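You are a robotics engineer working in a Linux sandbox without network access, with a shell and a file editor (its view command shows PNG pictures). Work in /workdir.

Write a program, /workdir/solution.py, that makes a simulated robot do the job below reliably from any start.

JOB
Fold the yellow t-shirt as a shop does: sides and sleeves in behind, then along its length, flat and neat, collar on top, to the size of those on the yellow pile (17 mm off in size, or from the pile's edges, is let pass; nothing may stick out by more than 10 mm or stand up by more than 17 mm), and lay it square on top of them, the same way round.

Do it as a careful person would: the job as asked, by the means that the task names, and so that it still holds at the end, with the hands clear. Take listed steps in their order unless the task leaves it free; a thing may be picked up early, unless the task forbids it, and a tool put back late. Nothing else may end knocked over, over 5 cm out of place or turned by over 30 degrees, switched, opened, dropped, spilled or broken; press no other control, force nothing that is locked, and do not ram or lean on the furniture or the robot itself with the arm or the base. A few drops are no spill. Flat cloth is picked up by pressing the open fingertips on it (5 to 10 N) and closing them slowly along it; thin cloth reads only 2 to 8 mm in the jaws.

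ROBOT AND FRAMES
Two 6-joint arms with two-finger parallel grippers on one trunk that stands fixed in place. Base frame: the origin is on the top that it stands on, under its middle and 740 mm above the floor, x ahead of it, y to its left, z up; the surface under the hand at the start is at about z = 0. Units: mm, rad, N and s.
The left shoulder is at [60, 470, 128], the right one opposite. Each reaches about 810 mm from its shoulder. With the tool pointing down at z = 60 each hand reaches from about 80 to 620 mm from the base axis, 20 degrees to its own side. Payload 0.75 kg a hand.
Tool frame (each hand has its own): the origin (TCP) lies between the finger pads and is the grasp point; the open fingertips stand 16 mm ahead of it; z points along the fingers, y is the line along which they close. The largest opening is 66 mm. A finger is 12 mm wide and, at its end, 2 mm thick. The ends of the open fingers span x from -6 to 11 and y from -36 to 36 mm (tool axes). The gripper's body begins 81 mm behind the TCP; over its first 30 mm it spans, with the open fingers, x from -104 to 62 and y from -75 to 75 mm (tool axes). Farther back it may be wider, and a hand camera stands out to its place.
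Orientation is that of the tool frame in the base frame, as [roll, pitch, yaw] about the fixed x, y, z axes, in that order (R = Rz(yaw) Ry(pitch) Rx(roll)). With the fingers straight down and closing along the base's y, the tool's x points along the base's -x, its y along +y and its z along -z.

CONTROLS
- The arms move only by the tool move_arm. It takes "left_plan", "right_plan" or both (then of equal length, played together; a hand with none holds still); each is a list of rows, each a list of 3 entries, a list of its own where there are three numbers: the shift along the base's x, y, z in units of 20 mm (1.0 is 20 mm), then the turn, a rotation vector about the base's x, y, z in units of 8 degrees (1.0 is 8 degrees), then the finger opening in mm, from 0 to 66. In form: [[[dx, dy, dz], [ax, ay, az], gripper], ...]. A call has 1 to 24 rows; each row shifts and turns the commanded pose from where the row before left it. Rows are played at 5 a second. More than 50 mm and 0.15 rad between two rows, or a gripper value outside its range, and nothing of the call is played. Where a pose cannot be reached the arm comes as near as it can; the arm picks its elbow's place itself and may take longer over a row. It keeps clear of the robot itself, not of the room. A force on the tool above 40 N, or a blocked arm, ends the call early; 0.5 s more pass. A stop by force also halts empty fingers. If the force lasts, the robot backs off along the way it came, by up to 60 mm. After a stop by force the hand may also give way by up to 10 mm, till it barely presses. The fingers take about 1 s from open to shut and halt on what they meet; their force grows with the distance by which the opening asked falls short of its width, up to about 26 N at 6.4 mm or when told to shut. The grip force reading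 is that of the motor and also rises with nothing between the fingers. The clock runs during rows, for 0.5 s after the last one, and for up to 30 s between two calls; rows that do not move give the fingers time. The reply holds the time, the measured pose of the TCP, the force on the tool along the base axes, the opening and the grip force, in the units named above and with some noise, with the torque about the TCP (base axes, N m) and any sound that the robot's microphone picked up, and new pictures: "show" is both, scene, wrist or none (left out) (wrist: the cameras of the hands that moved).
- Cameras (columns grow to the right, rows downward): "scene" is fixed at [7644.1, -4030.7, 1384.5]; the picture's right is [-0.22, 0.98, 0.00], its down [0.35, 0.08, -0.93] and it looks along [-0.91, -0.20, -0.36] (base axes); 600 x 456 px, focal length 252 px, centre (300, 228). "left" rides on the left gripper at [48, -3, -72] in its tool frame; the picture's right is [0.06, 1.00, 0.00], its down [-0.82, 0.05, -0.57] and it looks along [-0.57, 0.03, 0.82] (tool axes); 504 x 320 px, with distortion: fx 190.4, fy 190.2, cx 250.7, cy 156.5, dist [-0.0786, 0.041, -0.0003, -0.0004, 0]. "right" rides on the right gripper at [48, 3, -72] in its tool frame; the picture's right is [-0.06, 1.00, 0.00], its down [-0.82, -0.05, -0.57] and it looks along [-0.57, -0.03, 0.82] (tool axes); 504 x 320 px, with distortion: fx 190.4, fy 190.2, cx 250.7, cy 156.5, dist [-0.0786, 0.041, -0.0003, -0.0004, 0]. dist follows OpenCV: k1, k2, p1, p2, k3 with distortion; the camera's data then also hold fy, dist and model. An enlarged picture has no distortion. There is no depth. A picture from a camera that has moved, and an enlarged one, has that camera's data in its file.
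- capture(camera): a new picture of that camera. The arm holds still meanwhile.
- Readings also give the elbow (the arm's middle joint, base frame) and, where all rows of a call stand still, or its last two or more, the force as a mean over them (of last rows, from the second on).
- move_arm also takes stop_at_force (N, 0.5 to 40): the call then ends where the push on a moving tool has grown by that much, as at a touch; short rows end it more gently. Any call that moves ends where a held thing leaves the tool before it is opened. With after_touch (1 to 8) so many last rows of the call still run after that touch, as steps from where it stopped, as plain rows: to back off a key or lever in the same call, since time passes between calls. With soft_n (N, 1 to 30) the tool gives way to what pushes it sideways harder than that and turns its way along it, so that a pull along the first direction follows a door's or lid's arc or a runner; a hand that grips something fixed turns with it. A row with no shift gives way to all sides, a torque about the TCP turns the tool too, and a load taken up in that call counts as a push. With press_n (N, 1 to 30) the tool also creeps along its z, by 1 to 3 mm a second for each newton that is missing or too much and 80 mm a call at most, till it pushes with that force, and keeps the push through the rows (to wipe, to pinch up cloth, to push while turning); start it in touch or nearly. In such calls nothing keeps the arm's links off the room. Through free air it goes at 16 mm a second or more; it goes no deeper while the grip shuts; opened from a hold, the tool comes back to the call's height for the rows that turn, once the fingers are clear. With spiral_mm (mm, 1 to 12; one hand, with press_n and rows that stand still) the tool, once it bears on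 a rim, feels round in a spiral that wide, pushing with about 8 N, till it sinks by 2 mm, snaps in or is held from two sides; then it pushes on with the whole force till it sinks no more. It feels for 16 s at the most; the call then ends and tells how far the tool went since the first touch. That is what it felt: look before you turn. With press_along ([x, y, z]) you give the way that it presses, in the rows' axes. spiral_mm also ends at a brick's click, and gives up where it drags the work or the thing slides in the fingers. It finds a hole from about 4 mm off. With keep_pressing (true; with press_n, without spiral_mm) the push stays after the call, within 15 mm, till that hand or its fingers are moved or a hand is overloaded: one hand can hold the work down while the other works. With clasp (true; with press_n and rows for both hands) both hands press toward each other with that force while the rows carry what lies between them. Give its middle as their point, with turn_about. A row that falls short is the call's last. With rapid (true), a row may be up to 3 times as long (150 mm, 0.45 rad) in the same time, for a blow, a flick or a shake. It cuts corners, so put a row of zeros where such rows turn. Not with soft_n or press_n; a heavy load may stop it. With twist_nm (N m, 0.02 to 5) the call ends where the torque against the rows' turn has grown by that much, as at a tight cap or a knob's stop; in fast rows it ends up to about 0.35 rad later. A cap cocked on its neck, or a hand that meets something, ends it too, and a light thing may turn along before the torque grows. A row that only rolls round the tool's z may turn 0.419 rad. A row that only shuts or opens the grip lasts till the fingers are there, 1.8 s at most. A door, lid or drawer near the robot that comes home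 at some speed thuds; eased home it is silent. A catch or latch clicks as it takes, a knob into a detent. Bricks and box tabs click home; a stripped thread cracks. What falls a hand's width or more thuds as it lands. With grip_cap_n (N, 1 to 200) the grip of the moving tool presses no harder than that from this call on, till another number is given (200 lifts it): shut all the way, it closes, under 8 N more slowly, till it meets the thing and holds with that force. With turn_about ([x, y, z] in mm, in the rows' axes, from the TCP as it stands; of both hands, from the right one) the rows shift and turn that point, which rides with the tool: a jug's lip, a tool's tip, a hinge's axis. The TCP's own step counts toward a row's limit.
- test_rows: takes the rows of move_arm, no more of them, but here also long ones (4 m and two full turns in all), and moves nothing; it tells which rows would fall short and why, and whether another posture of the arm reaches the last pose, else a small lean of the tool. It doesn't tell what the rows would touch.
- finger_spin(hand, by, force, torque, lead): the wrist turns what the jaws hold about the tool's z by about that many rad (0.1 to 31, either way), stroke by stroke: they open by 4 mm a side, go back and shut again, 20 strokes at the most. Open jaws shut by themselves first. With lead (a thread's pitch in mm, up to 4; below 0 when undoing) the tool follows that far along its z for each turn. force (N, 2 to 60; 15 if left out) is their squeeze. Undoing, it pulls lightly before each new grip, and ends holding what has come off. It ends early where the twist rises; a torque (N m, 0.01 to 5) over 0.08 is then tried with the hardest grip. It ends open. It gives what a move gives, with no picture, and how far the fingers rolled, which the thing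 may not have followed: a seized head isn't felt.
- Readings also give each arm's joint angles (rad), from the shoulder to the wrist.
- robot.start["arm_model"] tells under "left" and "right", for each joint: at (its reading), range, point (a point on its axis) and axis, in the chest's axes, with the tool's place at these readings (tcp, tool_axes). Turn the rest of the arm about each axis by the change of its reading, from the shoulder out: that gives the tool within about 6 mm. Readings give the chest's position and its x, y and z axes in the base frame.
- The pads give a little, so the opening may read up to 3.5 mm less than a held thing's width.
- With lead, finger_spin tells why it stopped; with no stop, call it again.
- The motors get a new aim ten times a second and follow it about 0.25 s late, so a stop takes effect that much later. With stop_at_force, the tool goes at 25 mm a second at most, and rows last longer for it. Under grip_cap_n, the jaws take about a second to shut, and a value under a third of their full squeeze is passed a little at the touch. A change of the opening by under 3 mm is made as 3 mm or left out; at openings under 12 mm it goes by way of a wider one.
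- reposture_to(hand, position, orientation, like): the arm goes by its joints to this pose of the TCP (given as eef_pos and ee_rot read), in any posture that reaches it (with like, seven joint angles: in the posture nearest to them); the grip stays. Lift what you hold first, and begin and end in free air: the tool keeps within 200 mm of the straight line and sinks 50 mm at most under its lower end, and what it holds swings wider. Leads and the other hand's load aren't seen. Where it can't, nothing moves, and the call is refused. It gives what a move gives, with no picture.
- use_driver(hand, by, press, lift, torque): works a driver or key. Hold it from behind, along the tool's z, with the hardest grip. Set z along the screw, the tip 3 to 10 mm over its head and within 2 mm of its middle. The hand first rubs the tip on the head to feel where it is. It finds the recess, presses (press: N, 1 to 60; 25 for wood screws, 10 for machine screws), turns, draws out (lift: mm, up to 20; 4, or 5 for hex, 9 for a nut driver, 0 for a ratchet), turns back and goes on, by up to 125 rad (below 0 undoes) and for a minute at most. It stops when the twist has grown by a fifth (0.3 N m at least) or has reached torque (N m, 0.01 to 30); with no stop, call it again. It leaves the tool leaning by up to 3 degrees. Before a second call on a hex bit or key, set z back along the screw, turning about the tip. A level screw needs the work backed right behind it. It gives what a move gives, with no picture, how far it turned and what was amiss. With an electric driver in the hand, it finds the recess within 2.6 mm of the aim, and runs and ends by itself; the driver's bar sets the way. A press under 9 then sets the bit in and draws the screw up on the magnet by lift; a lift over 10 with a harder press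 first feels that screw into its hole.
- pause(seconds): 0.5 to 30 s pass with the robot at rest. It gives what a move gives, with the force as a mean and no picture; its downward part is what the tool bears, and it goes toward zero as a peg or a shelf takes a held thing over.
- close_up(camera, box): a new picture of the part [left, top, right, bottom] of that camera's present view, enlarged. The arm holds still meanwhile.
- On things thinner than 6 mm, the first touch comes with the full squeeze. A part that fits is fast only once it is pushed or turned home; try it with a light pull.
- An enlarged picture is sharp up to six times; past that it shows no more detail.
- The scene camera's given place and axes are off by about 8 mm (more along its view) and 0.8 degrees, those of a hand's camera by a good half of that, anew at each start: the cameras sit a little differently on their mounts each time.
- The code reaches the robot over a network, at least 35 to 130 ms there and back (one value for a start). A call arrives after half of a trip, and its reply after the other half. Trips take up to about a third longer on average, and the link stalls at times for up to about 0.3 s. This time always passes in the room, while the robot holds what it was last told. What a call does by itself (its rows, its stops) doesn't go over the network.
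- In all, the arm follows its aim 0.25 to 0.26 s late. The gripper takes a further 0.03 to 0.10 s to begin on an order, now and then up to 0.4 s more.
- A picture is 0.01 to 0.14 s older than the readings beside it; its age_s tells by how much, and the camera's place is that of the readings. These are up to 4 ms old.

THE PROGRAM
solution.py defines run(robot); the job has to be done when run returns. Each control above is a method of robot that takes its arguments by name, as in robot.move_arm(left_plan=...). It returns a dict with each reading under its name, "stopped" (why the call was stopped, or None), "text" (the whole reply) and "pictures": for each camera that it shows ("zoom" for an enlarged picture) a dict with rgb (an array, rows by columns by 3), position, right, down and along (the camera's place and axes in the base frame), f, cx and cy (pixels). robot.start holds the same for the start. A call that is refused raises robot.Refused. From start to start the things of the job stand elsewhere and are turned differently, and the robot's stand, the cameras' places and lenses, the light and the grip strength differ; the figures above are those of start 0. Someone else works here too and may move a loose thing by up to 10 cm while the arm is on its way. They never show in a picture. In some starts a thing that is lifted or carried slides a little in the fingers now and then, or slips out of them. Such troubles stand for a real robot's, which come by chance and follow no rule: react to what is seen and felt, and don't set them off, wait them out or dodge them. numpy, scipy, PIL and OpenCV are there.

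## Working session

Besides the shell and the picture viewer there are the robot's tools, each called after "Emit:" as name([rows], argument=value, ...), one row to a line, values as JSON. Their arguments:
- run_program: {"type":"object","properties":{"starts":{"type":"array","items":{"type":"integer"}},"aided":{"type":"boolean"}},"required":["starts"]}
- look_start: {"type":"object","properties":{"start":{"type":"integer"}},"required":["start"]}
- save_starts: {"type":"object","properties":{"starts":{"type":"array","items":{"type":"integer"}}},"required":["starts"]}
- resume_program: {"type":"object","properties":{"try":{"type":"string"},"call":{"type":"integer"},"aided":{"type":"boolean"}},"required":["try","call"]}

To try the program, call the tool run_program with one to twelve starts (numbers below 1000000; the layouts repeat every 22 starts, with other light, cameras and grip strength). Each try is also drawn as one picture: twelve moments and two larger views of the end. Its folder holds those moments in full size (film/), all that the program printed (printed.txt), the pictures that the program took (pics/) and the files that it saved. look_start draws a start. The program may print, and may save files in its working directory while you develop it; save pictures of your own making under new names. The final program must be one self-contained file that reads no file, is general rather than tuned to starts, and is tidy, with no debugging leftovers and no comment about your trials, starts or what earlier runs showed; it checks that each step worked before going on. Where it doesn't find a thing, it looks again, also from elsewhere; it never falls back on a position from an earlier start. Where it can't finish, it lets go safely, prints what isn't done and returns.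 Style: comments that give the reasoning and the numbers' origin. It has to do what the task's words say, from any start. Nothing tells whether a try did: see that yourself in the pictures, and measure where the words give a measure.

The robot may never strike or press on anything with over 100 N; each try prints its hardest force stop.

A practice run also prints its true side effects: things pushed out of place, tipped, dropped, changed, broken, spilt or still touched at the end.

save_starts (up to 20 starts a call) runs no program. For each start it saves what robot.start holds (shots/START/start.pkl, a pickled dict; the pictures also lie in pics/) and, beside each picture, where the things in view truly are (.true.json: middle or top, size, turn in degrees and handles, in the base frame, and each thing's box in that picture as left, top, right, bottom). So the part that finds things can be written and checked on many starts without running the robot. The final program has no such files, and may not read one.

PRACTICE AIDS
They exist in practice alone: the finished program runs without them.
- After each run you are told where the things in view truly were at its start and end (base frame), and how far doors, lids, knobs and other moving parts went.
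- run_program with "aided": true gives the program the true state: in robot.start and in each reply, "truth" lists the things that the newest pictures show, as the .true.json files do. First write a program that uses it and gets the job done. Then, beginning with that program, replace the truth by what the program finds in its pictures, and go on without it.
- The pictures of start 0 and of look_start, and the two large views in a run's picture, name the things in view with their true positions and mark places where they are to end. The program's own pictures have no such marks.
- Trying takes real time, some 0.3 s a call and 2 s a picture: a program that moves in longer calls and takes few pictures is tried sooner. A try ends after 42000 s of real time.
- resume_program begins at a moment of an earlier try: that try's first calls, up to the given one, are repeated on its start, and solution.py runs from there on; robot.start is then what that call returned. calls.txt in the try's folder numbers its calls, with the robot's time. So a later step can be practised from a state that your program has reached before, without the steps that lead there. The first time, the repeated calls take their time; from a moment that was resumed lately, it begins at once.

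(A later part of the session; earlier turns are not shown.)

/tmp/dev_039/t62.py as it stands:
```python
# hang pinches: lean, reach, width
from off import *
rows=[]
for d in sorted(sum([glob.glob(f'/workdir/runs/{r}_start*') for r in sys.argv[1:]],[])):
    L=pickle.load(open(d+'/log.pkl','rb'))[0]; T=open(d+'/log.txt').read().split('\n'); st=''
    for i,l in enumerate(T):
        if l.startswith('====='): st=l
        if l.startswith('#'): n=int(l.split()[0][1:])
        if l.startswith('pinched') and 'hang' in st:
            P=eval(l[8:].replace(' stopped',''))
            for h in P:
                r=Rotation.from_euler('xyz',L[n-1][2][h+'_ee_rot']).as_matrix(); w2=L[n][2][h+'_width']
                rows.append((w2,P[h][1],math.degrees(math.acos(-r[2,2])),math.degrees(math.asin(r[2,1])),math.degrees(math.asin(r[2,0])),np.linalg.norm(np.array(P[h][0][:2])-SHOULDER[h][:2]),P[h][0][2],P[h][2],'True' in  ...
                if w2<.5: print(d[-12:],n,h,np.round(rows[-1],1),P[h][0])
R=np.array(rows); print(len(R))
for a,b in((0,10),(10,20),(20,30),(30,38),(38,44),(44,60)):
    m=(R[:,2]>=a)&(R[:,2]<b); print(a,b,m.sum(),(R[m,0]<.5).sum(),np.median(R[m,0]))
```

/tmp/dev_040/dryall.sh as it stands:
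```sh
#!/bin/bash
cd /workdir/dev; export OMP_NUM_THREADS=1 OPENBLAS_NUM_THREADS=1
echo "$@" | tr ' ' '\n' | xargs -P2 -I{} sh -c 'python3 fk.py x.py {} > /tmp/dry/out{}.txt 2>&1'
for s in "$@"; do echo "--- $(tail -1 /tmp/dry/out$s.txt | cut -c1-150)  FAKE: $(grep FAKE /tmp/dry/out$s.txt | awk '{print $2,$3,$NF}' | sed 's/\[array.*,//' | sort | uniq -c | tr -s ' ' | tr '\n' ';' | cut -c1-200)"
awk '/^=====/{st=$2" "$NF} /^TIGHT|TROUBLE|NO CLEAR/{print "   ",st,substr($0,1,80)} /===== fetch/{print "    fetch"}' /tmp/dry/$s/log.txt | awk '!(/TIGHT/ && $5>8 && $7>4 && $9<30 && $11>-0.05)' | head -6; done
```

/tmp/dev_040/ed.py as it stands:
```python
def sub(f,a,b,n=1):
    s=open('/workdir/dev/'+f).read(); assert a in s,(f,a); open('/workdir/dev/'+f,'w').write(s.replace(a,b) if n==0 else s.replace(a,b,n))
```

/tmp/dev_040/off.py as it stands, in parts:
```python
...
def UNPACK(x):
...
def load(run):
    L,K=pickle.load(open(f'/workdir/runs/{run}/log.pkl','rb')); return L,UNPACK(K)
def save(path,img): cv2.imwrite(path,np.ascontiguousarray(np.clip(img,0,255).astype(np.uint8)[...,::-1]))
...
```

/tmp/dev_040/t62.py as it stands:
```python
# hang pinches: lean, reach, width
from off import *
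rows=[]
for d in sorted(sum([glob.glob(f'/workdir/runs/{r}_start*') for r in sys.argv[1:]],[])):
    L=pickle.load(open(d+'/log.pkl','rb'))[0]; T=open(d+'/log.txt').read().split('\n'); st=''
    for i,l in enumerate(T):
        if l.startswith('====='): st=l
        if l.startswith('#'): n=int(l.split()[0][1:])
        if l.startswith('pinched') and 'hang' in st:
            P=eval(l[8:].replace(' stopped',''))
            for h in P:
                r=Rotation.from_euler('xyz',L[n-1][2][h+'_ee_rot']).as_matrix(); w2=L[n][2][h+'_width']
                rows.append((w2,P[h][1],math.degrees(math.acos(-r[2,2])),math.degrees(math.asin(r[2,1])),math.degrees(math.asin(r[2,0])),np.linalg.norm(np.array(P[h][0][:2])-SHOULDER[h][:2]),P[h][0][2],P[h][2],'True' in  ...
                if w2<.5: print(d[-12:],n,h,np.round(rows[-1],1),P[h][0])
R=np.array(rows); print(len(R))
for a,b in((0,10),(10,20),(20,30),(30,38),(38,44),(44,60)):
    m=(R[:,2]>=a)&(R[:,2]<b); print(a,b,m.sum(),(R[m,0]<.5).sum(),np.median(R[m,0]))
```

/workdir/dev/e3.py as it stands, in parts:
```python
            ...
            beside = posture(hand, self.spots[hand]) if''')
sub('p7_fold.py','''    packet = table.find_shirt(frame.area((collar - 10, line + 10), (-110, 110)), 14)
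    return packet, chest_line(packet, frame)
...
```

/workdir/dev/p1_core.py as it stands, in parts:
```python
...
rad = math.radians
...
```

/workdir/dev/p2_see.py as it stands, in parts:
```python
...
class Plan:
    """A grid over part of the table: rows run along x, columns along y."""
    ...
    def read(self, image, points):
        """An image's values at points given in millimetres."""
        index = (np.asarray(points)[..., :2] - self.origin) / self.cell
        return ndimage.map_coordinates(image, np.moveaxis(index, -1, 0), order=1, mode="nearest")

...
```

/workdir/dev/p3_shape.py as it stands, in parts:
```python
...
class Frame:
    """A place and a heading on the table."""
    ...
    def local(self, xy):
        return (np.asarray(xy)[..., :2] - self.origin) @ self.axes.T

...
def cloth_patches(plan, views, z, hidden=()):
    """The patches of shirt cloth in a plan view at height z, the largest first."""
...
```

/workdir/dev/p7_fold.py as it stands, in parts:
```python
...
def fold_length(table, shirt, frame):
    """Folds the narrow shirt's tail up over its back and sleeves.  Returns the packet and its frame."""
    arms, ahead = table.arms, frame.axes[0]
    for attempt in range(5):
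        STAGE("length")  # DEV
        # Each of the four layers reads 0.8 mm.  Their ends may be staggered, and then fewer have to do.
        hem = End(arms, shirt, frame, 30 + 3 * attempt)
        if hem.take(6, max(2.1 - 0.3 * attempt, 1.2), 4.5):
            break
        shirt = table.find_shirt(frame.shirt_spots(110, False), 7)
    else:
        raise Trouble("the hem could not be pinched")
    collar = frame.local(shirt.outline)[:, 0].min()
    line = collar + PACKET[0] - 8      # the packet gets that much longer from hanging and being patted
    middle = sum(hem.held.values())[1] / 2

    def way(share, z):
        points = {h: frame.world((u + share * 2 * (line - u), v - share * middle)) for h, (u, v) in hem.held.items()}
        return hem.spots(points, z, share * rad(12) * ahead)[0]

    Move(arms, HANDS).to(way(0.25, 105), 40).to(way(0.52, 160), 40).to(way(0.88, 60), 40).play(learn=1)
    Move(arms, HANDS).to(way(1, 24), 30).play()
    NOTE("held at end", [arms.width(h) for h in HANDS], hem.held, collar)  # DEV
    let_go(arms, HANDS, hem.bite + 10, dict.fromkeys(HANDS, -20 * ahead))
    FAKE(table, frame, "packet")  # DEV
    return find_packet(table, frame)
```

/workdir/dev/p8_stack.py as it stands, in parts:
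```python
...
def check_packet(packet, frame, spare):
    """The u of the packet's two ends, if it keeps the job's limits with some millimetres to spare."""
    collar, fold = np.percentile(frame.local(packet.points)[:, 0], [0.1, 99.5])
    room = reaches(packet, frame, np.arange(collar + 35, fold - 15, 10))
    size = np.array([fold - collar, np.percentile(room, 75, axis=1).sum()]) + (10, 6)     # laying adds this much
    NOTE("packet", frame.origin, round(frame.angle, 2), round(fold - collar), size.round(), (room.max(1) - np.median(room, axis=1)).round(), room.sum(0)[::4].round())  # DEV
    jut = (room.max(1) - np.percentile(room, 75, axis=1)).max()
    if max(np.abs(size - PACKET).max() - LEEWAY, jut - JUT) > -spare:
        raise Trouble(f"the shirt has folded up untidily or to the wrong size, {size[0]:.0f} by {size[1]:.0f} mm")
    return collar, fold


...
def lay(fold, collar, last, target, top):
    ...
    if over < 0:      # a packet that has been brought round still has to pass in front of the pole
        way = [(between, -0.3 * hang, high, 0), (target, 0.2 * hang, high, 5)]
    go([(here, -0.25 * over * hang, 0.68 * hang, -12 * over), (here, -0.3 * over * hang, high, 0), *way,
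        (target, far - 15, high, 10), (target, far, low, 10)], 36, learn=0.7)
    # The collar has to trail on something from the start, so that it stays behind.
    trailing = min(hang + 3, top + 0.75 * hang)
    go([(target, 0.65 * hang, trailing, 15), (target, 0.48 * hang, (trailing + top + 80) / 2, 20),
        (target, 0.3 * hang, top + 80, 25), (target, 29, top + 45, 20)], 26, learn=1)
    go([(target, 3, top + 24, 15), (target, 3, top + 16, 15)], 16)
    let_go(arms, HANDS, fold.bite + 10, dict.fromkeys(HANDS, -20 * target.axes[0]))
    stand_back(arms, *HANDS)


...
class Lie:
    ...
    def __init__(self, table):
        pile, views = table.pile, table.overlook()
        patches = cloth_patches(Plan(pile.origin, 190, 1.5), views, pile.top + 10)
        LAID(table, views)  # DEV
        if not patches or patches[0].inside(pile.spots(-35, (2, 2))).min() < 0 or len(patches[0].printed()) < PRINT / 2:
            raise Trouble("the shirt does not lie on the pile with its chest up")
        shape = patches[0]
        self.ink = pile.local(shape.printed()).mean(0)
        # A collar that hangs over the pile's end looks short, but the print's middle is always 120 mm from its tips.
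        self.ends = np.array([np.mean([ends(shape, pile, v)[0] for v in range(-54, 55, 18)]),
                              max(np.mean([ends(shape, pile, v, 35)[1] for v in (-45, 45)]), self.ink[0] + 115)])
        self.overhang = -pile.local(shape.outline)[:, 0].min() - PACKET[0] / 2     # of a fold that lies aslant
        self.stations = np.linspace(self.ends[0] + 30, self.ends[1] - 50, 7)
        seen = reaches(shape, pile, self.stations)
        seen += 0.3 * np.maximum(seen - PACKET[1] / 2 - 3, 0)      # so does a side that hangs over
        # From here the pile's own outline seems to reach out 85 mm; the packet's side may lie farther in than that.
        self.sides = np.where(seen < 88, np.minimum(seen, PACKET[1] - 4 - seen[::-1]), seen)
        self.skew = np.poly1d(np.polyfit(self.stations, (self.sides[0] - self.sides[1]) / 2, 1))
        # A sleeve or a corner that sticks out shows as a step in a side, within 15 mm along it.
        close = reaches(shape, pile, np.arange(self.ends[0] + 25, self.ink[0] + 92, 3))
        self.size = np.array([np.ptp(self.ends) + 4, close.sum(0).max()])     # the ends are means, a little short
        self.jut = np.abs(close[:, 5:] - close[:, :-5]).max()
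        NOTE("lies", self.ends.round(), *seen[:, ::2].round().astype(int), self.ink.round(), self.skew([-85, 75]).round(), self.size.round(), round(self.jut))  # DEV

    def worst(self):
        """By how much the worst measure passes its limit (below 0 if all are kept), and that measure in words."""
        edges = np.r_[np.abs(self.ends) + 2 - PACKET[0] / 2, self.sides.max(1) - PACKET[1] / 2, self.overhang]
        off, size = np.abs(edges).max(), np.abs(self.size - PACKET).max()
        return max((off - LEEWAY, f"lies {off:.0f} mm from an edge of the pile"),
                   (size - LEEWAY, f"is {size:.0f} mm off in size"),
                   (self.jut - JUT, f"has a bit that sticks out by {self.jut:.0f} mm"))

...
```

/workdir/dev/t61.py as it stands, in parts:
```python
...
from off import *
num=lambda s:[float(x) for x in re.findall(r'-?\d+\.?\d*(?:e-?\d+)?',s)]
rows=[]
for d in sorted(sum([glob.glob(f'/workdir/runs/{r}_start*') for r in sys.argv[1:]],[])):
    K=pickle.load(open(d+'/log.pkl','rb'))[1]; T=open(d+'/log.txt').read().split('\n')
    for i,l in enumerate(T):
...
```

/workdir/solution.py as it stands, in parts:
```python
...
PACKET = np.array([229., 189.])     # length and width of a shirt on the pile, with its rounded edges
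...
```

Emit:
run_program(starts=[506,507,508,509,510,511,512,513,514,515,516,517])

```text
start 506: the program ran to its end; ended at 536 s after 480 calls; force stops 0; side effects: none; picture: runs/041_start506/film.png
truly, at the start (base frame, mm): tape roll middle [491.0, -406.0, 24.0], turned -88.0 degrees; forme leaflet middle [521.0, -697.0, 133.0], turned 2.0 degrees; card box middle [720.0, -378.0, 18.0], turned 100.0 degrees
truly, at the end (base frame, mm): yellow t-shirt middle [168.0, -215.0, 74.0], its own corners (two of the hem, then the upper outer ends) [[218.0, -122.0, 67.0], [266.0, -200.0, 70.0], [184.0, -198.0, 75.0], [233.0, -240.0, 73.0]], the middle of its top edge [264.0, -156.0, 64.0], 28% lying open; folded yellow t-shirt middle [167.0, -211.0, 52.0], turned -59.0 degrees; folded yellow t-shirt middle [166.0, -216.0, 31.0], turned -58.0 degrees; folded yellow t-shirt middle [174.0, -218.0, 10.0], turned -60.0 degrees
The shirt is folded to 220 by 194 mm and lies on the pile.

start 507: the program ran to its end; ended at 432 s after 415 calls; force stops 0; side effects: none; picture: runs/041_start507/film.png
truly, at the start (base frame, mm): yellow t-shirt middle [175.0, 46.0, 24.0], its own corners (two of the hem, then the upper outer ends) [[181.0, 76.0, 1.0], [161.0, 61.0, 1.0], [177.0, -8.0, 1.0], [108.0, 93.0, 7.0]], the middle of its top edge [231.0, 22.0, 10.0], 23% lying open; tape roll middle [490.0, -533.0, 24.0], turned -94.0 degrees; folded yellow t-shirt middle [197.0, -209.0, 52.0], turned -109.0 degrees; card box middle [721.0, -528.0, 18.0], turned 94.0 degrees; forme leaflet middle [491.0, -825.0, 133.0], turned -4.0 degrees
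truly, at the end (base frame, mm): yellow t-shirt middle [189.0, -205.0, 75.0], its own corners (two of the hem, then the upper outer ends) [[254.0, -220.0, 68.0], [266.0, -266.0, 70.0], [221.0, -180.0, 79.0], [198.0, -261.0, 74.0]], the middle of its top edge [309.0, -255.0, 59.0], 28% lying open; folded yellow t-shirt middle [197.0, -208.0, 52.0], turned -109.0 degrees; folded yellow t-shirt middle [194.0, -212.0, 31.0], turned -108.0 degrees; folded yellow t-shirt middle [198.0, -218.0, 10.0], turned -111.0 degrees
The shirt is folded to 235 by 182 mm and lies on the pile.

start 508: the program ran to its end; ended at 384 s after 400 calls; force stops 0; side effects: none; picture: runs/041_start508/film.png
truly, at the start (base frame, mm): tape roll middle [543.0, -297.0, 24.0], turned -76.0 degrees; forme leaflet middle [634.0, -574.0, 133.0], turned 14.0 degrees; folded yellow t-shirt middle [255.0, -171.0, 52.0], turned -82.0 degrees; folded yellow t-shirt middle [255.0, -176.0, 31.0], turned -81.0 degrees; folded yellow t-shirt middle [262.0, -182.0, 10.0], turned -84.0 degrees; wood type e block middle [489.0, -815.0, 12.0], turned 14.0 degrees; flower ornament middle [425.0, -831.0, 12.0], turned 14.0 degrees; wood type f block middle [361.0, -848.0, 12.0], turned 14.0 degrees
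truly, at the end (base frame, mm): yellow t-shirt middle [252.0, -174.0, 75.0], its own corners (two of the hem, then the upper outer ends) [[325.0, -135.0, 70.0], [341.0, -190.0, 73.0], [272.0, -159.0, 85.0], [283.0, -206.0, 76.0]], the middle of its top edge [374.0, -147.0, 60.0], 29% lying open; folded yellow t-shirt middle [255.0, -171.0, 52.0], turned -82.0 degrees; folded yellow t-shirt middle [255.0, -176.0, 31.0], turned -81.0 degrees; folded yellow t-shirt middle [262.0, -182.0, 10.0], turned -84.0 degrees
The shirt is folded to 230 by 191 mm and lies on the pile.

start 509: the program ran to its end; ended at 471 s after 461 calls; force stops 0; side effects: none; picture: runs/041_start509/film.png
truly, at the start (base frame, mm): yellow t-shirt middle [75.0, 173.0, 24.0], its own corners (two of the hem, then the upper outer ends) [[70.0, 203.0, 1.0], [56.0, 182.0, 1.0], [95.0, 123.0, 1.0], [-5.0, 195.0, 7.0]], the middle of its top edge [136.0, 169.0, 10.0], 23% lying open; tape roll middle [561.0, -355.0, 24.0], turned -83.0 degrees; forme leaflet middle [617.0, -641.0, 133.0], turned 7.0 degrees; folded yellow t-shirt middle [175.0, -168.0, 52.0], turned -98.0 degrees; folded yellow t-shirt middle [173.0, -173.0, 31.0], turned -97.0 degrees; folded yellow t-shirt middle [178.0, -177.0, 10.0], turned -100.0 degrees; wood type e block middle [443.0, -862.0, 12.0], turned 7.0 degrees; flower ornament middle [378.0, -871.0, 12.0], turned 7.0 degrees
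truly, at the end (base frame, mm): yellow t-shirt middle [168.0, -169.0, 75.0], its own corners (two of the hem, then the upper outer ends) [[262.0, -142.0, 73.0], [255.0, -217.0, 67.0], [217.0, -137.0, 81.0], [172.0, -219.0, 72.0]], the middle of its top edge [283.0, -182.0, 64.0], 28% lying open; folded yellow t-shirt middle [175.0, -168.0, 52.0], turned -98.0 degrees; folded yellow t-shirt middle [173.0, -173.0, 31.0], turned -97.0 degrees; folded yellow t-shirt middle [178.0, -177.0, 10.0], turned -100.0 degrees
The shirt is folded to 223 by 193 mm and lies on the pile.

start 510: the program ran to its end; ended at 417 s after 408 calls; force stops 0; side effects: none; picture: runs/041_start510/film.png
truly, at the start (base frame, mm): tape roll middle [534.0, -348.0, 24.0], turned -77.0 degrees; forme leaflet middle [617.0, -627.0, 133.0], turned 13.0 degrees; folded yellow t-shirt middle [222.0, -191.0, 52.0], turned -67.0 degrees; folded yellow t-shirt middle [221.0, -186.0, 31.0], turned -66.0 degrees; folded yellow t-shirt middle [229.0, -189.0, 10.0], turned -69.0 degrees; wood type e block middle [466.0, -864.0, 12.0], turned 13.0 degrees; card box middle [754.0, -278.0, 18.0], turned 111.0 degrees
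truly, at the end (base frame, mm): yellow t-shirt middle [221.0, -195.0, 75.0], its own corners (two of the hem, then the upper outer ends) [[280.0, -140.0, 67.0], [302.0, -188.0, 76.0], [218.0, -195.0, 86.0], [251.0, -216.0, 75.0]], the middle of its top edge [331.0, -152.0, 60.0], 27% lying open; folded yellow t-shirt middle [222.0, -191.0, 52.0], turned -67.0 degrees; folded yellow t-shirt middle [221.0, -186.0, 31.0], turned -66.0 degrees; folded yellow t-shirt middle [229.0, -189.0, 10.0], turned -69.0 degrees
The shirt is folded to 226 by 185 mm and lies on the pile.

start 511: the program ran to its end; ended at 351 s after 340 calls; force stops 0; side effects: none; picture: runs/041_start511/film.png
truly, at the start (base frame, mm): yellow t-shirt middle [175.0, 26.0, 24.0], its own corners (two of the hem, then the upper outer ends) [[165.0, 55.0, 1.0], [155.0, 32.0, 1.0], [201.0, -22.0, 1.0], [93.0, 37.0, 7.0]], the middle of its top edge [235.0, 29.0, 10.0], 23% lying open; tape roll middle [458.0, -570.0, 24.0], turned -94.0 degrees; card box middle [688.0, -566.0, 18.0], turned 94.0 degrees; folded yellow t-shirt middle [197.0, -212.0, 52.0], turned -124.0 degrees; folded yellow t-shirt middle [194.0, -207.0, 31.0], turned -123.0 degrees; folded yellow t-shirt middle [196.0, -216.0, 10.0], turned -126.0 degrees; forme leaflet middle [457.0, -862.0, 133.0], turned -4.0 degrees
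truly, at the end (base frame, mm): yellow t-shirt middle [192.0, -208.0, 75.0], its own corners (two of the hem, then the upper outer ends) [[261.0, -259.0, 68.0], [263.0, -267.0, 72.0], [256.0, -184.0, 81.0], [199.0, -264.0, 73.0]], the middle of its top edge [301.0, -261.0, 63.0], 28% lying open; folded yellow t-shirt middle [197.0, -212.0, 52.0], turned -124.0 degrees; folded yellow t-shirt middle [194.0, -207.0, 31.0], turned -123.0 degrees; folded yellow t-shirt middle [196.0, -216.0, 10.0], turned -126.0 degrees
The shirt is folded to 226 by 183 mm and lies on the pile.

start 512: the program ran to its end; ended at 377 s after 400 calls; force stops 0; side effects: none; picture: runs/041_start512/film.png
truly, at the start (base frame, mm): yellow t-shirt middle [170.0, 146.0, 24.0], its own corners (two of the hem, then the upper outer ends) [[171.0, 177.0, 1.0], [154.0, 159.0, 1.0], [179.0, 92.0, 1.0], [97.0, 184.0, 7.0]], the middle of its top edge [228.0, 130.0, 10.0], 23% lying open; tape roll middle [328.0, -565.0, 24.0], turned -104.0 degrees; card box middle [556.0, -602.0, 18.0], turned 84.0 degrees; forme leaflet middle [277.0, -853.0, 133.0], turned -14.0 degrees
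truly, at the end (base frame, mm): yellow t-shirt middle [201.0, -179.0, 74.0], its own corners (two of the hem, then the upper outer ends) [[264.0, -149.0, 76.0], [270.0, -283.0, 63.0], [236.0, -205.0, 79.0], [229.0, -172.0, 67.0]], the middle of its top edge [320.0, -198.0, 59.0], 29% lying open; folded yellow t-shirt middle [203.0, -176.0, 52.0], turned -103.0 degrees; folded yellow t-shirt middle [205.0, -175.0, 31.0], turned -102.0 degrees; folded yellow t-shirt middle [206.0, -183.0, 10.0], turned -105.0 degrees
The shirt is folded to 226 by 195 mm and lies on the pile.

start 513: the program ran to its end; ended at 445 s after 501 calls; force stops 0; side effects: none; picture: runs/041_start513/film.png
truly, at the start (base frame, mm): yellow t-shirt middle [133.0, 127.0, 24.0], its own corners (two of the hem, then the upper outer ends) [[142.0, 156.0, 1.0], [120.0, 143.0, 1.0], [128.0, 73.0, 1.0], [71.0, 182.0, 7.0]], the middle of its top edge [185.0, 97.0, 10.0], 23% lying open; folded yellow t-shirt middle [226.0, -151.0, 52.0], turned -99.0 degrees; folded yellow t-shirt middle [225.0, -152.0, 31.0], turned -98.0 degrees
truly, at the end (base frame, mm): yellow t-shirt middle [222.0, -150.0, 75.0], its own corners (two of the hem, then the upper outer ends) [[303.0, -131.0, 76.0], [307.0, -221.0, 72.0], [248.0, -155.0, 70.0], [257.0, -100.0, 79.0]], the middle of its top edge [337.0, -175.0, 62.0], 28% lying open; folded yellow t-shirt middle [226.0, -151.0, 52.0], turned -99.0 degrees; folded yellow t-shirt middle [225.0, -152.0, 31.0], turned -98.0 degrees; folded yellow t-shirt middle [230.0, -160.0, 10.0], turned -101.0 degrees
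The shirt is folded to 233 by 193 mm and lies on the pile.

start 514: the program ran to its end; ended at 445 s after 440 calls; force stops 0; side effects: none; picture: runs/041_start514/film.png
truly, at the start (base frame, mm): yellow t-shirt middle [176.0, 233.0, 24.0], its own corners (two of the hem, then the upper outer ends) [[183.0, 263.0, 1.0], [162.0, 249.0, 1.0], [173.0, 179.0, 1.0], [112.0, 285.0, 7.0]], the middle of its top edge [229.0, 205.0, 10.0], 24% lying open; tape roll middle [467.0, -464.0, 24.0], turned -94.0 degrees; forme leaflet middle [465.0, -756.0, 133.0], turned -4.0 degrees; folded yellow t-shirt middle [239.0, -199.0, 52.0], turned -126.0 degrees; card box middle [698.0, -461.0, 18.0], turned 94.0 degrees; folded yellow t-shirt middle [236.0, -194.0, 31.0], turned -125.0 degrees; folded yellow t-shirt middle [237.0, -202.0, 10.0], turned -128.0 degrees
truly, at the end (base frame, mm): yellow t-shirt middle [236.0, -192.0, 75.0], its own corners (two of the hem, then the upper outer ends) [[324.0, -214.0, 65.0], [281.0, -290.0, 64.0], [271.0, -175.0, 86.0], [246.0, -236.0, 70.0]], the middle of its top edge [345.0, -246.0, 64.0], 29% lying open; folded yellow t-shirt middle [239.0, -199.0, 52.0], turned -126.0 degrees; folded yellow t-shirt middle [236.0, -194.0, 31.0], turned -125.0 degrees; folded yellow t-shirt middle [237.0, -202.0, 10.0], turned -128.0 degrees
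The shirt is folded to 229 by 188 mm and lies on the pile.

start 515: the program ran to its end; ended at 444 s after 421 calls; force stops 0; side effects: none; picture: runs/041_start515/film.png
truly, at the start (base frame, mm): yellow t-shirt middle [161.0, 97.0, 24.0], its own corners (two of the hem, then the upper outer ends) [[140.0, 119.0, 1.0], [141.0, 93.0, 1.0], [206.0, 66.0, 1.0], [83.0, 70.0, 7.0]], the middle of its top edge [214.0, 127.0, 10.0], 23% lying open; tape roll middle [545.0, -455.0, 24.0], turned -84.0 degrees; forme leaflet middle [595.0, -743.0, 133.0], turned 6.0 degrees; folded yellow t-shirt middle [125.0, -231.0, 52.0], turned -97.0 degrees; folded yellow t-shirt middle [124.0, -237.0, 31.0], turned -95.0 degrees; folded yellow t-shirt middle [129.0, -242.0, 10.0], turned -98.0 degrees; card box middle [772.0, -411.0, 18.0], turned 104.0 degrees
truly, at the end (base frame, mm): yellow t-shirt middle [119.0, -236.0, 74.0], its own corners (two of the hem, then the upper outer ends) [[219.0, -214.0, 64.0], [186.0, -294.0, 72.0], [154.0, -194.0, 80.0], [144.0, -267.0, 72.0]], the middle of its top edge [243.0, -245.0, 59.0], 30% lying open; folded yellow t-shirt middle [125.0, -231.0, 52.0], turned -97.0 degrees; folded yellow t-shirt middle [124.0, -237.0, 31.0], turned -95.0 degrees; folded yellow t-shirt middle [129.0, -242.0, 10.0], turned -98.0 degrees
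The shirt is folded to 228 by 196 mm and lies on the pile.

start 516: the program ran to its end; ended at 493 s after 496 calls; force stops 0; side effects: none; picture: runs/041_start516/film.png
truly, at the start (base frame, mm): yellow t-shirt middle [124.0, 121.0, 24.0], its own corners (two of the hem, then the upper outer ends) [[115.0, 150.0, 1.0], [104.0, 128.0, 1.0], [150.0, 73.0, 1.0], [42.0, 133.0, 7.0]], the middle of its top edge [184.0, 124.0, 10.0], 23% lying open; tape roll middle [567.0, -378.0, 24.0], turned -77.0 degrees; forme leaflet middle [654.0, -656.0, 133.0], turned 13.0 degrees; folded yellow t-shirt middle [201.0, -210.0, 52.0], turned -96.0 degrees; folded yellow t-shirt middle [203.0, -216.0, 10.0], turned -97.0 degrees
truly, at the end (base frame, mm): yellow t-shirt middle [193.0, -215.0, 76.0], its own corners (two of the hem, then the upper outer ends) [[257.0, -218.0, 67.0], [270.0, -247.0, 64.0], [241.0, -175.0, 87.0], [213.0, -258.0, 72.0]], the middle of its top edge [324.0, -218.0, 62.0], 30% lying open; folded yellow t-shirt middle [201.0, -210.0, 52.0], turned -96.0 degrees; folded yellow t-shirt middle [198.0, -212.0, 31.0], turned -95.0 degrees; folded yellow t-shirt middle [203.0, -216.0, 10.0], turned -97.0 degrees
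The shirt is folded to 239 by 189 mm and lies on the pile.

start 517: the program ran to its end; ended at 388 s after 376 calls; force stops 0; side effects: none; picture: runs/041_start517/film.png
truly, at the start (base frame, mm): yellow t-shirt middle [139.0, 141.0, 24.0], its own corners (two of the hem, then the upper outer ends) [[124.0, 168.0, 1.0], [118.0, 143.0, 1.0], [173.0, 99.0, 1.0], [56.0, 137.0, 7.0]], the middle of its top edge [197.0, 156.0, 10.0], 23% lying open; tape roll middle [547.0, -458.0, 24.0], turned -84.0 degrees; forme leaflet middle [596.0, -746.0, 133.0], turned 6.0 degrees; card box middle [774.0, -415.0, 18.0], turned 104.0 degrees
truly, at the end (base frame, mm): yellow t-shirt middle [156.0, -271.0, 76.0], its own corners (two of the hem, then the upper outer ends) [[249.0, -264.0, 71.0], [234.0, -338.0, 69.0], [195.0, -229.0, 84.0], [208.0, -263.0, 78.0]], the middle of its top edge [264.0, -299.0, 64.0], 26% lying open; folded yellow t-shirt middle [165.0, -272.0, 52.0], turned -102.0 degrees; folded yellow t-shirt middle [162.0, -274.0, 31.0], turned -101.0 degrees; folded yellow t-shirt middle [167.0, -279.0, 10.0], turned -104.0 degrees
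The shirt is folded to 223 by 183 mm and lies on the pile.
```

```bash
cd /workdir/dev; ls -d ../runs/041* | wc -l; cmp ../solution.py ../runs/041_start506/solution.py && echo same; python3 t62.py 041
```

```text
12
same
506 0 u -103.0 122.0 v -102.0 92.0 size [225. 194.] step 3.0 ink [-7. -5.] cam [12.  4.] t 536.2
507 1 u -122.0 122.0 v -94.0 91.0 size [245. 184.] step 3.0 ink [-15. -11.] cam [-0.  2.] t 431.5
508 2 u -111.0 129.0 v -98.0 94.0 size [240. 193.] step 4.0 ink [ 2. -6.] cam [-1.  2.] t 383.5
509 3 u -109.0 119.0 v -103.0 93.0 size [228. 197.] step 6.0 ink [-8. -7.] cam [ 0. -3.] t 470.7
510 4 u -112.0 119.0 v -95.0 91.0 size [231. 186.] step 3.0 ink [-13.  -8.] cam [3. 4.] t 416.9
511 5 u -111.0 126.0 v -98.0 95.0 size [237. 192.] step 4.0 ink [-8. -5.] cam [-1. -4.] t 351.2
512 6 u -112.0 124.0 v -104.0 92.0 size [236. 196.] step 8.0 ink [1. 3.] cam [-1.  3.] t 377.1
513 7 u -116.0 125.0 v -103.0 90.0 size [240. 193.] step 4.0 ink [-7. -8.] cam [1. 3.] t 445.0
514 8 u -112.0 124.0 v -94.0 100.0 size [235. 194.] step 3.0 ink [-11.  11.] cam [-4.  5.] t 444.6
515 9 u -118.0 117.0 v -99.0 98.0 size [235. 197.] step 4.0 ink [-15.   3.] cam [1. 4.] t 443.9
516 10 u -114.0 134.0 v -103.0 87.0 size [248. 190.] step 4.0 ink [-4. -7.] cam [-0. 10.] t 493.3
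517 11 u -115.0 116.0 v -100.0 85.0 size [231. 185.] step 3.0 ink [-20. -11.] cam [5. 2.] t 387.6
```

View /tmp/a.png

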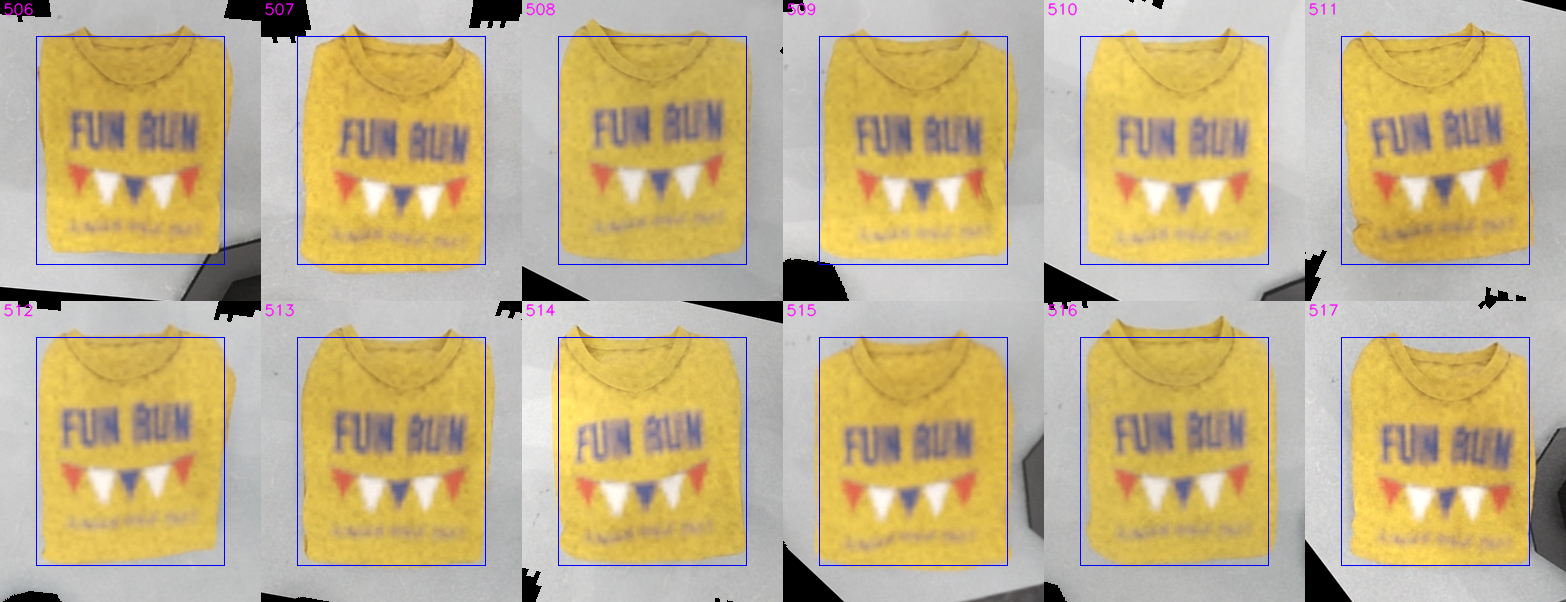

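```bash
cd /workdir/dev; cat > t63.py <<'E'
# packet length before the lay, after it and after the pat
from off import *
rr=[]
num=lambda s:[float(x) for x in re.findall(r'-?\d+\.?\d*(?:e-?\d+)?',s)]
for d in sorted(sum([glob.glob(f'/workdir/runs/{r}_start*') for r in sys.argv[1:]],[])):
    if not os.path.exists(d+'/log.pkl') or int(d.split('start')[-1])%22==17: continue
    K=pickle.load(open(d+'/log.pkl','rb'))[1]; T=open(d+'/log.txt').read().split('\n')
    if 'final' not in K or not (K.get('pile_T') or K.get('bare_T')): continue
    g=[l for l in T if l.startswith('grips')][-1]; g=num(g.replace('float64','')); lies=[num(l) for l in T if l.startswith('lies [')]
    ep=[num(l) for l in T if l.startswith('pile ')][-1]
    t=K.get('pile_T') or K['bare_T']; F=Frame(t['centre'][:2],rad(t['yaw']+90)); sh=cloth_patches(Plan(F.origin,190,1.5),UNPACK(K['final']),72)[0]; o=F.local(sh.outline)[:,0]
    FT=K['final_T']; c=np.sort(F.local(np.array(FT['corners']))[:,0])
    row=[g[-1]-g[-2],np.ptp(o),o.min(),o.max(),lies[-1][1]-lies[-1][0]+4,F.local(ep[:2])[0],F.local(np.array(FT['neck']))[0],c[0],FT['top_z']-62,sum('tug' in l for l in T)]
    rr.append(row); print(d[-12:].replace('start',''),np.round(row))
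rr=np.array(rr); print('before final fold tip own pile_err neck corner top tugs'); print(rr.mean(0).round(1),rr.std(0).round(1),np.corrcoef(rr.T)[:4].round(2),sep='\n'); print('growth',(rr[:,1]-rr[:,0]).mean(),(rr[:,1]-rr[:,0]).std(),'tip-neck',(rr[:,3]-rr[:,6]).mean(),(rr[:,3]-rr[:,6]).std())
E
python3 t63.py 037 038 039 040
```

```text
037_352 [ 226.  232. -113.  119.  226.    4.  113. -108.   29.    0.]
037_357 [ 212.  230. -106.  124.  223.    4.  115.  -96.   30.    0.]
037_358 [ 226.  239. -115.  124.  231.    2.  116. -103.   33.    3.]
037_359 [ 222.  239. -118.  121.  234.    4.  114. -113.   29.    0.]
037_361 [ 217.  233. -128.  105.  227.   -4.  103. -116.   31.    0.]
037_365 [ 227.  247. -126.  121.  235.   -4.  111. -118.   29.    0.]
037_366 [ 222.  237. -123.  114.  228.    0.  114.  -95.   32.    0.]
037_370 [ 215.  234. -116.  118.  227.   -0.  110. -105.   30.    1.]
037_372 [ 220.  230. -120.  110.  223.   -7.  103. -107.   34.    0.]
038_375 [ 223.  240. -127.  113.  238.   -4.  121. -108.   31.    0.]
038_376 [ 214.  231. -116.  115.  224.    2.  104. -113.   32.    1.]
038_377 [ 219.  233. -117.  116.  227.    4.  106. -111.   32.    0.]
038_378 [ 215.  228. -117.  110.  222.   -1.  101. -108.   32.    3.]
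038_382 [ 219.  232. -115.  117.  224.    1.  111. -110.   30.    0.]
038_384 [ 213.  231. -112.  119.  226.    3.  107. -109.   32.    0.]
038_385 [ 221.  232. -121.  111.  226.   -2.   99. -114.   31.    0.]
038_387 [ 223.  236. -122.  113.  232.   -3.  112. -113.   30.    0.]
038_389 [ 214.  236. -128.  108.  224.   -6.   98. -112.   31.   11.]
038_393 [ 219.  226. -112.  115.  229.    2.  115. -105.   33.    1.]
038_394 [ 210.  224. -109.  115.  219.   -5.  110.  -99.   31.    0.]
038_395 [ 222.  232. -111.  121.  228.    2.  115. -105.   32.    2.]
039_396 [ 221.  243. -116.  127.  229.    4.  108. -113.   31.    0.]
039_401 [ 220.  238. -117.  121.  231.    2.  114. -108.   32.    0.]
039_402 [ 215.  239. -118.  121.  228.    0.  106. -110.   33.    0.]
039_406 [ 219.  238. -115.  123.  229.    0.  108. -110.   30.    0.]
039_407 [ 214.  225. -117.  109.  219.   -2.   99. -107.   30.    0.]
039_408 [ 214.  232. -115.  117.  224.    3.  104. -116.   39.    2.]
039_409 [ 216.  234. -119.  115.  227.   -3.  104. -108.   33.    0.]
039_411 [ 213.  233. -118.  115.  226.   -4.  114.  -99.   31.    0.]
039_412 [ 205.  234. -111.  124.  224.    8.  106. -100.   35.    0.]
039_416 [ 219.  238. -120.  118.  225.   -4.  108. -106.   30.    0.]
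039_417 [ 213.  222. -103.  119.  216.    1.  114.  -99.   30.    0.]
040_419 [ 217.  229. -120.  109.  225.   -2.  119. -102.   32.    0.]
040_420 [ 214.  233. -112.  121.  228.    1.  112.  -97.   33.    0.]
040_421 [ 218.  230. -114.  117.  225.    6.  108. -102.   34.    0.]
040_422 [ 218.  237. -119.  118.  231.   -2.  111. -105.   32.    0.]
040_423 [ 215.  240. -112.  128.  231.    3.  118.  -99.   32.    0.]
040_425 [ 220.  241. -115.  126.  234.    5.  117. -101.   37.    0.]
040_426 [ 217.  240. -114.  126.  233.    1.  117.  -98.   33.    0.]
040_444 [ 211.  222. -118.  104.  217.   -4.   94. -106.   32.    0.]
before final fold tip own pile_err neck corner top tugs
[ 217.5  233.8 -116.6  117.2  226.9    0.1  109.4 -106.4   31.8    0.6]
[4.7 5.5 5.4 5.9 4.7 3.5 6.2 5.9 2.  1.8]
[[ 1.    0.51 -0.4   0.12  0.64 -0.05  0.36 -0.36 -0.26 -0.09]
 [ 0.51  1.   -0.42  0.56  0.84  0.11  0.35 -0.23 -0.01  0.02]
 [-0.4  -0.42  1.    0.52 -0.38  0.6   0.26  0.54  0.14 -0.25]
 [ 0.12  0.56  0.52  1.    0.45  0.65  0.56  0.28  0.12 -0.21]]
growth 16.321453942752147 5.079465786372514 tip-neck 7.727544164530246 5.677697587084848
```

```bash
cd /workdir/dev; sed -n '/^def stack/,/^class Lie/p' /tmp/dev_039/p8_stack.py | grep -v "# DEV"; sed -n '/^def check_packet/,/^def stack/p' /tmp/dev_039/p8_stack.py | grep -v "# DEV"
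```

```text
def stack(table, packet, frame, spare):
    """Lays the packet, which lies chest down, on the pile with its chest up.

    It is lifted by its fold till it hangs, let down beyond the pile's collar end and drawn back over the pile.
    """
    arms = table.arms
    for attempt in range(4):
        collar, last = check_packet(packet, frame, spare)
        table.find_pile()
        fold = End(arms, packet, frame, 32)
        if fold.take(13, 5.6 - 0.3 * attempt, 5):      # seven of the eight layers
            break
        packet = table.find_shirt(frame.area((-10, 240), (-110, 110)), 14)
        frame = chest_line(packet, frame)
    else:
        raise Trouble("the folded shirt could not be picked up")
    pile, top = table.pile, table.pile.top
    middle, grip = (collar + last) / 2, sum(fold.held.values())[0] / 2
    # Where the packet would lie if it were swung over, about the line through the two grips.
    here = Frame(frame.world((2 * grip - middle, 0)), frame.angle)
    between = Frame((here.origin + pile.origin) / 2, here.angle + wrap(pile.angle - here.angle) / 2)

    def spots(place, ahead, z, pitch):
        points = {h: place.world((middle - grip + ahead, v)) for h, (_, v) in fold.held.items()}
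        # The thick cloth leaves the fingers straight and only then bends, as if they were 19 mm longer.
        depth = place.axes.T @ np.diag([-19, HELD]) @ place.axes
        return fold.spots(points, z, rad(pitch) * place.axes[0], wrap(place.angle - frame.angle), depth)

    def go(steps, size, **options):
        if not holding(arms, HANDS):
            trail(arms, frame)
            raise Trouble("the folded shirt has slipped from the fingers")
        move = Move(arms, HANDS)
        for step in steps:
            move.to(spots(*step)[0], size)
        move.play(**options)

    hang = grip - collar + 8
    high, low = hang + top + 20, hang + 25
    far = next((a for a in hang + np.arange(22, -30, -8) if spots(pile, a, low, 10)[1] < 6), hang - 30)
    go([(here, -0.25 * hang, 0.68 * hang, -12), (here, -0.3 * hang, high, 0), (between, 0.6 * hang, high, 0),
        (pile, far - 15, high, 10), (pile, far, low, 10)], 36, learn=0.7)
    go([(pile, 0.65 * hang, hang + 3, 15), (pile, 0.48 * hang, (hang + top + 83) / 2, 20), (pile, 0.3 * hang, top + 80, 25),
        (pile, 29, top + 45, 20)], 26, learn=1)
    go([(pile, 3, top + 24, 15), (pile, 3, top + 16, 15)], 16)
    let_go(arms, HANDS, fold.bite + 10, dict.fromkeys(HANDS, -20 * pile.axes[0]))
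    stand_back(arms, *HANDS)


class Lie:
def check_packet(packet, frame, spare):
    """The u of the packet's two ends, if it keeps the job's limits with some millimetres to spare."""
    collar, fold = np.percentile(frame.local(packet.points)[:, 0], [0.1, 99.5])
    room = reaches(packet, frame, np.arange(collar + 35, fold - 15, 10))
    size = np.array([fold - collar, np.percentile(room, 75, axis=1).sum()]) + (10, 6)     # it grows so much by being laid
    jut = (room.max(1) - np.percentile(room, 75, axis=1)).max()
    if max(np.abs(size - PACKET).max() - LEEWAY, jut - JUT) > -spare:
        raise Trouble(f"the shirt has folded up untidily or to the wrong size, {size[0]:.0f} by {size[1]:.0f} mm")
    return collar, fold


def stack(table, packet, frame, spare):
```

```bash
cd /workdir/dev; cp -r /workdir/dev /tmp/dev_041; cat > /tmp/e.py <<'E'
import sys; sys.path.insert(0,'/workdir/dev')
from ed import sub
sub('p7_fold.py', '''line = collar + PACKET[0] - 8      #''', '''line = collar + PACKET[0] - 11     #''')
f='p8_stack.py'
sub(f, '''+ (10, 6)     # laying adds this much''', '''+ (14, 6)     # laying adds this much''')
sub(f, '''[(target, 3, top + 24, 15), (target, 3, top + 16, 15)]''', '''[(target, 2, top + 24, 15), (target, 2, top + 16, 15)]''')
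sub(f, '''        self.overhang = -pile.local(shape.outline)[:, 0].min() - PACKET[0] / 2     # of a fold that lies aslant
''', '''        # Those are means; the collar's tips reach farther, and so does a corner of a fold that lies aslant.
        self.tips = np.percentile(np.r_[pile.local(shape.outline)[:, 0], self.ends], [0, 100])
''')
sub(f, '''      # so does a side that hangs over''', '''      # a side that hangs over looks short too''')
sub(f, '''np.array([np.ptp(self.ends) + 4, close.sum(0).max()])     # the ends are means, a little short''', '''np.array([np.ptp(self.tips), close.sum(0).max()])''')
sub(f, '''np.r_[np.abs(self.ends) + 2 - PACKET[0] / 2, self.sides.max(1) - PACKET[1] / 2, self.overhang]''',
       '''np.r_[np.abs([*self.tips, *self.ends + (-3, 3)]) - PACKET[0] / 2, self.sides.max(1) - PACKET[1] / 2]''')
E
python3 /tmp/e.py; ./dryall.sh 0 17; tail -qn2 /tmp/dry/out{0,17}.txt; python3 final.py; sed -n '/^class Lie/,/def remedy/p' ../solution.py
```

```text
--- 0 sim time 329 cpu 30  FAKE: 
    stack 334 TIGHT arms 33 pole 19 intrusion 46 joints 0.01 0/18r[ 127. -303.   79.]p28i46 13
--- 17 sim time 494 cpu 38  FAKE: 
    fetch
    fetch
    fetch
    fetch
    stack 578 TIGHT arms 7 pole 28 intrusion 0 joints 0.01
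    stack 578 TIGHT arms 7 pole 16 intrusion 0 joints 0.01
The shirt is folded to 217 by 178 mm and lies on the pile.
0 sim time 329 cpu 30
The shirt is folded to 217 by 178 mm and lies on the pile.
17 sim time 494 cpu 38
2242 lines; over 120: 0 longest 120
[]
class Lie:
    """How the packet lies on the pile, in the pile's frame."""

    def __init__(self, table):
        pile, views = table.pile, table.overlook()
        patches = cloth_patches(Plan(pile.origin, 190, 1.5), views, pile.top + 10)
        if not patches or patches[0].inside(pile.spots(-35, (2, 2))).min() < 0 or len(patches[0].printed()) < PRINT / 2:
            raise Trouble("the shirt does not lie on the pile with its chest up")
        shape = patches[0]
        self.ink = pile.local(shape.printed()).mean(0)
        # A collar that hangs over the pile's end looks short, but the print's middle is always 120 mm from its tips.
        self.ends = np.array([np.mean([ends(shape, pile, v)[0] for v in range(-54, 55, 18)]),
                              max(np.mean([ends(shape, pile, v, 35)[1] for v in (-45, 45)]), self.ink[0] + 115)])
        # Those are means; the collar's tips reach farther, and so does a corner of a fold that lies aslant.
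        self.tips = np.percentile(np.r_[pile.local(shape.outline)[:, 0], self.ends], [0, 100])
        self.stations = np.linspace(self.ends[0] + 30, self.ends[1] - 50, 7)
        seen = reaches(shape, pile, self.stations)
        seen += 0.3 * np.maximum(seen - PACKET[1] / 2 - 3, 0)      # a side that hangs over looks short too
        # From here the pile's own outline seems to reach out 85 mm; the packet's side may lie farther in than that.
        self.sides = np.where(seen < 88, np.minimum(seen, PACKET[1] - 4 - seen[::-1]), seen)
        self.skew = np.poly1d(np.polyfit(self.stations, (self.sides[0] - self.sides[1]) / 2, 1))
        # A sleeve or a corner that sticks out shows as a step in a side, within 15 mm along it.
        close = reaches(shape, pile, np.arange(self.ends[0] + 25, self.ink[0] + 92, 3))
        self.size = np.array([np.ptp(self.tips), close.sum(0).max()])
        self.jut = np.abs(close[:, 5:] - close[:, :-5]).max()

    def worst(self):
        """By how much the worst measure passes its limit (below 0 if all are kept), and that measure in words."""
        edges = np.r_[np.abs([*self.tips, *self.ends + (-3, 3)]) - PACKET[0] / 2, self.sides.max(1) - PACKET[1] / 2]
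        off, size = np.abs(edges).max(), np.abs(self.size - PACKET).max()
        return max((off - LEEWAY, f"lies {off:.0f} mm from an edge of the pile"),
                   (size - LEEWAY, f"is {size:.0f} mm off in size"),
                   (self.jut - JUT, f"has a bit that sticks out by {self.jut:.0f} mm"))

    def remedy(self):
```

```bash
grep -B6 -A3 "TIGHT" /tmp/dry/0/log.txt | cut -c1-260
```

```text
#347 t=291.2 wall=29  |l n=10 [  94.1 -188.2  104.4] e=[-3. -6. -3.] w=7 Fz=0 |r n=10 [ 151.2 -287.9  108. ] e=[-4. -1.  1.] w=7 Fz=0
hang [7, 7] [[-55.0, 56.0, 104.0], [-57.0, -59.0, 108.0]]
   way 86 0.4 {'left': array([ 0.2 , -0.49, -0.85]), 'right': array([-0.02,  0.52, -0.85])}
   way 78 0.4 {'left': array([ 0.19, -0.42, -0.89]), 'right': array([-0.02,  0.52, -0.85])}
#348 t=293.2 wall=30  |l n=7 [  81.7 -192.    77.7] e=[ 5.  2. -0.] w=7 Fz=0 |r n=7 [ 135.4 -300.5   76. ] e=[ 2. -0. -2.] w=7 Fz=0
hang [7, 7] [[-67.0, 59.0, 78.0], [-77.0, -61.0, 76.0]]
TIGHT arms 33 pole 19 intrusion 46 joints 0.01 0/18r[ 127. -303.   79.]p28i46 13/18r[  98. -319.  111.]p39i29
#349 t=297.4 wall=30  |l n=18 [  44.2 -210.4  209.8] e=[ 2.  6. 21.] w=42.0 Fz=0 |r n=18 [ 101.5 -318.1  197.1] e=[3. 1. 6.] w=42.0 Fz=0
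#350 t=299.6 wall=30 rapid |l n=8 [ 44.  294.8 385. ] e=[ 2.  5. -5.] w=66.0 Fz=0 |r n=8 [ 160.7 -313.4  394.8] e=[5. 3. 2.] w=66.0 Fz=0
#351 t=301.0 wall=30 rapid |r n=4 [ 171.4 -149.   254.7] e=[ 1.  3. -3.] w=66.0 Fz=0
```

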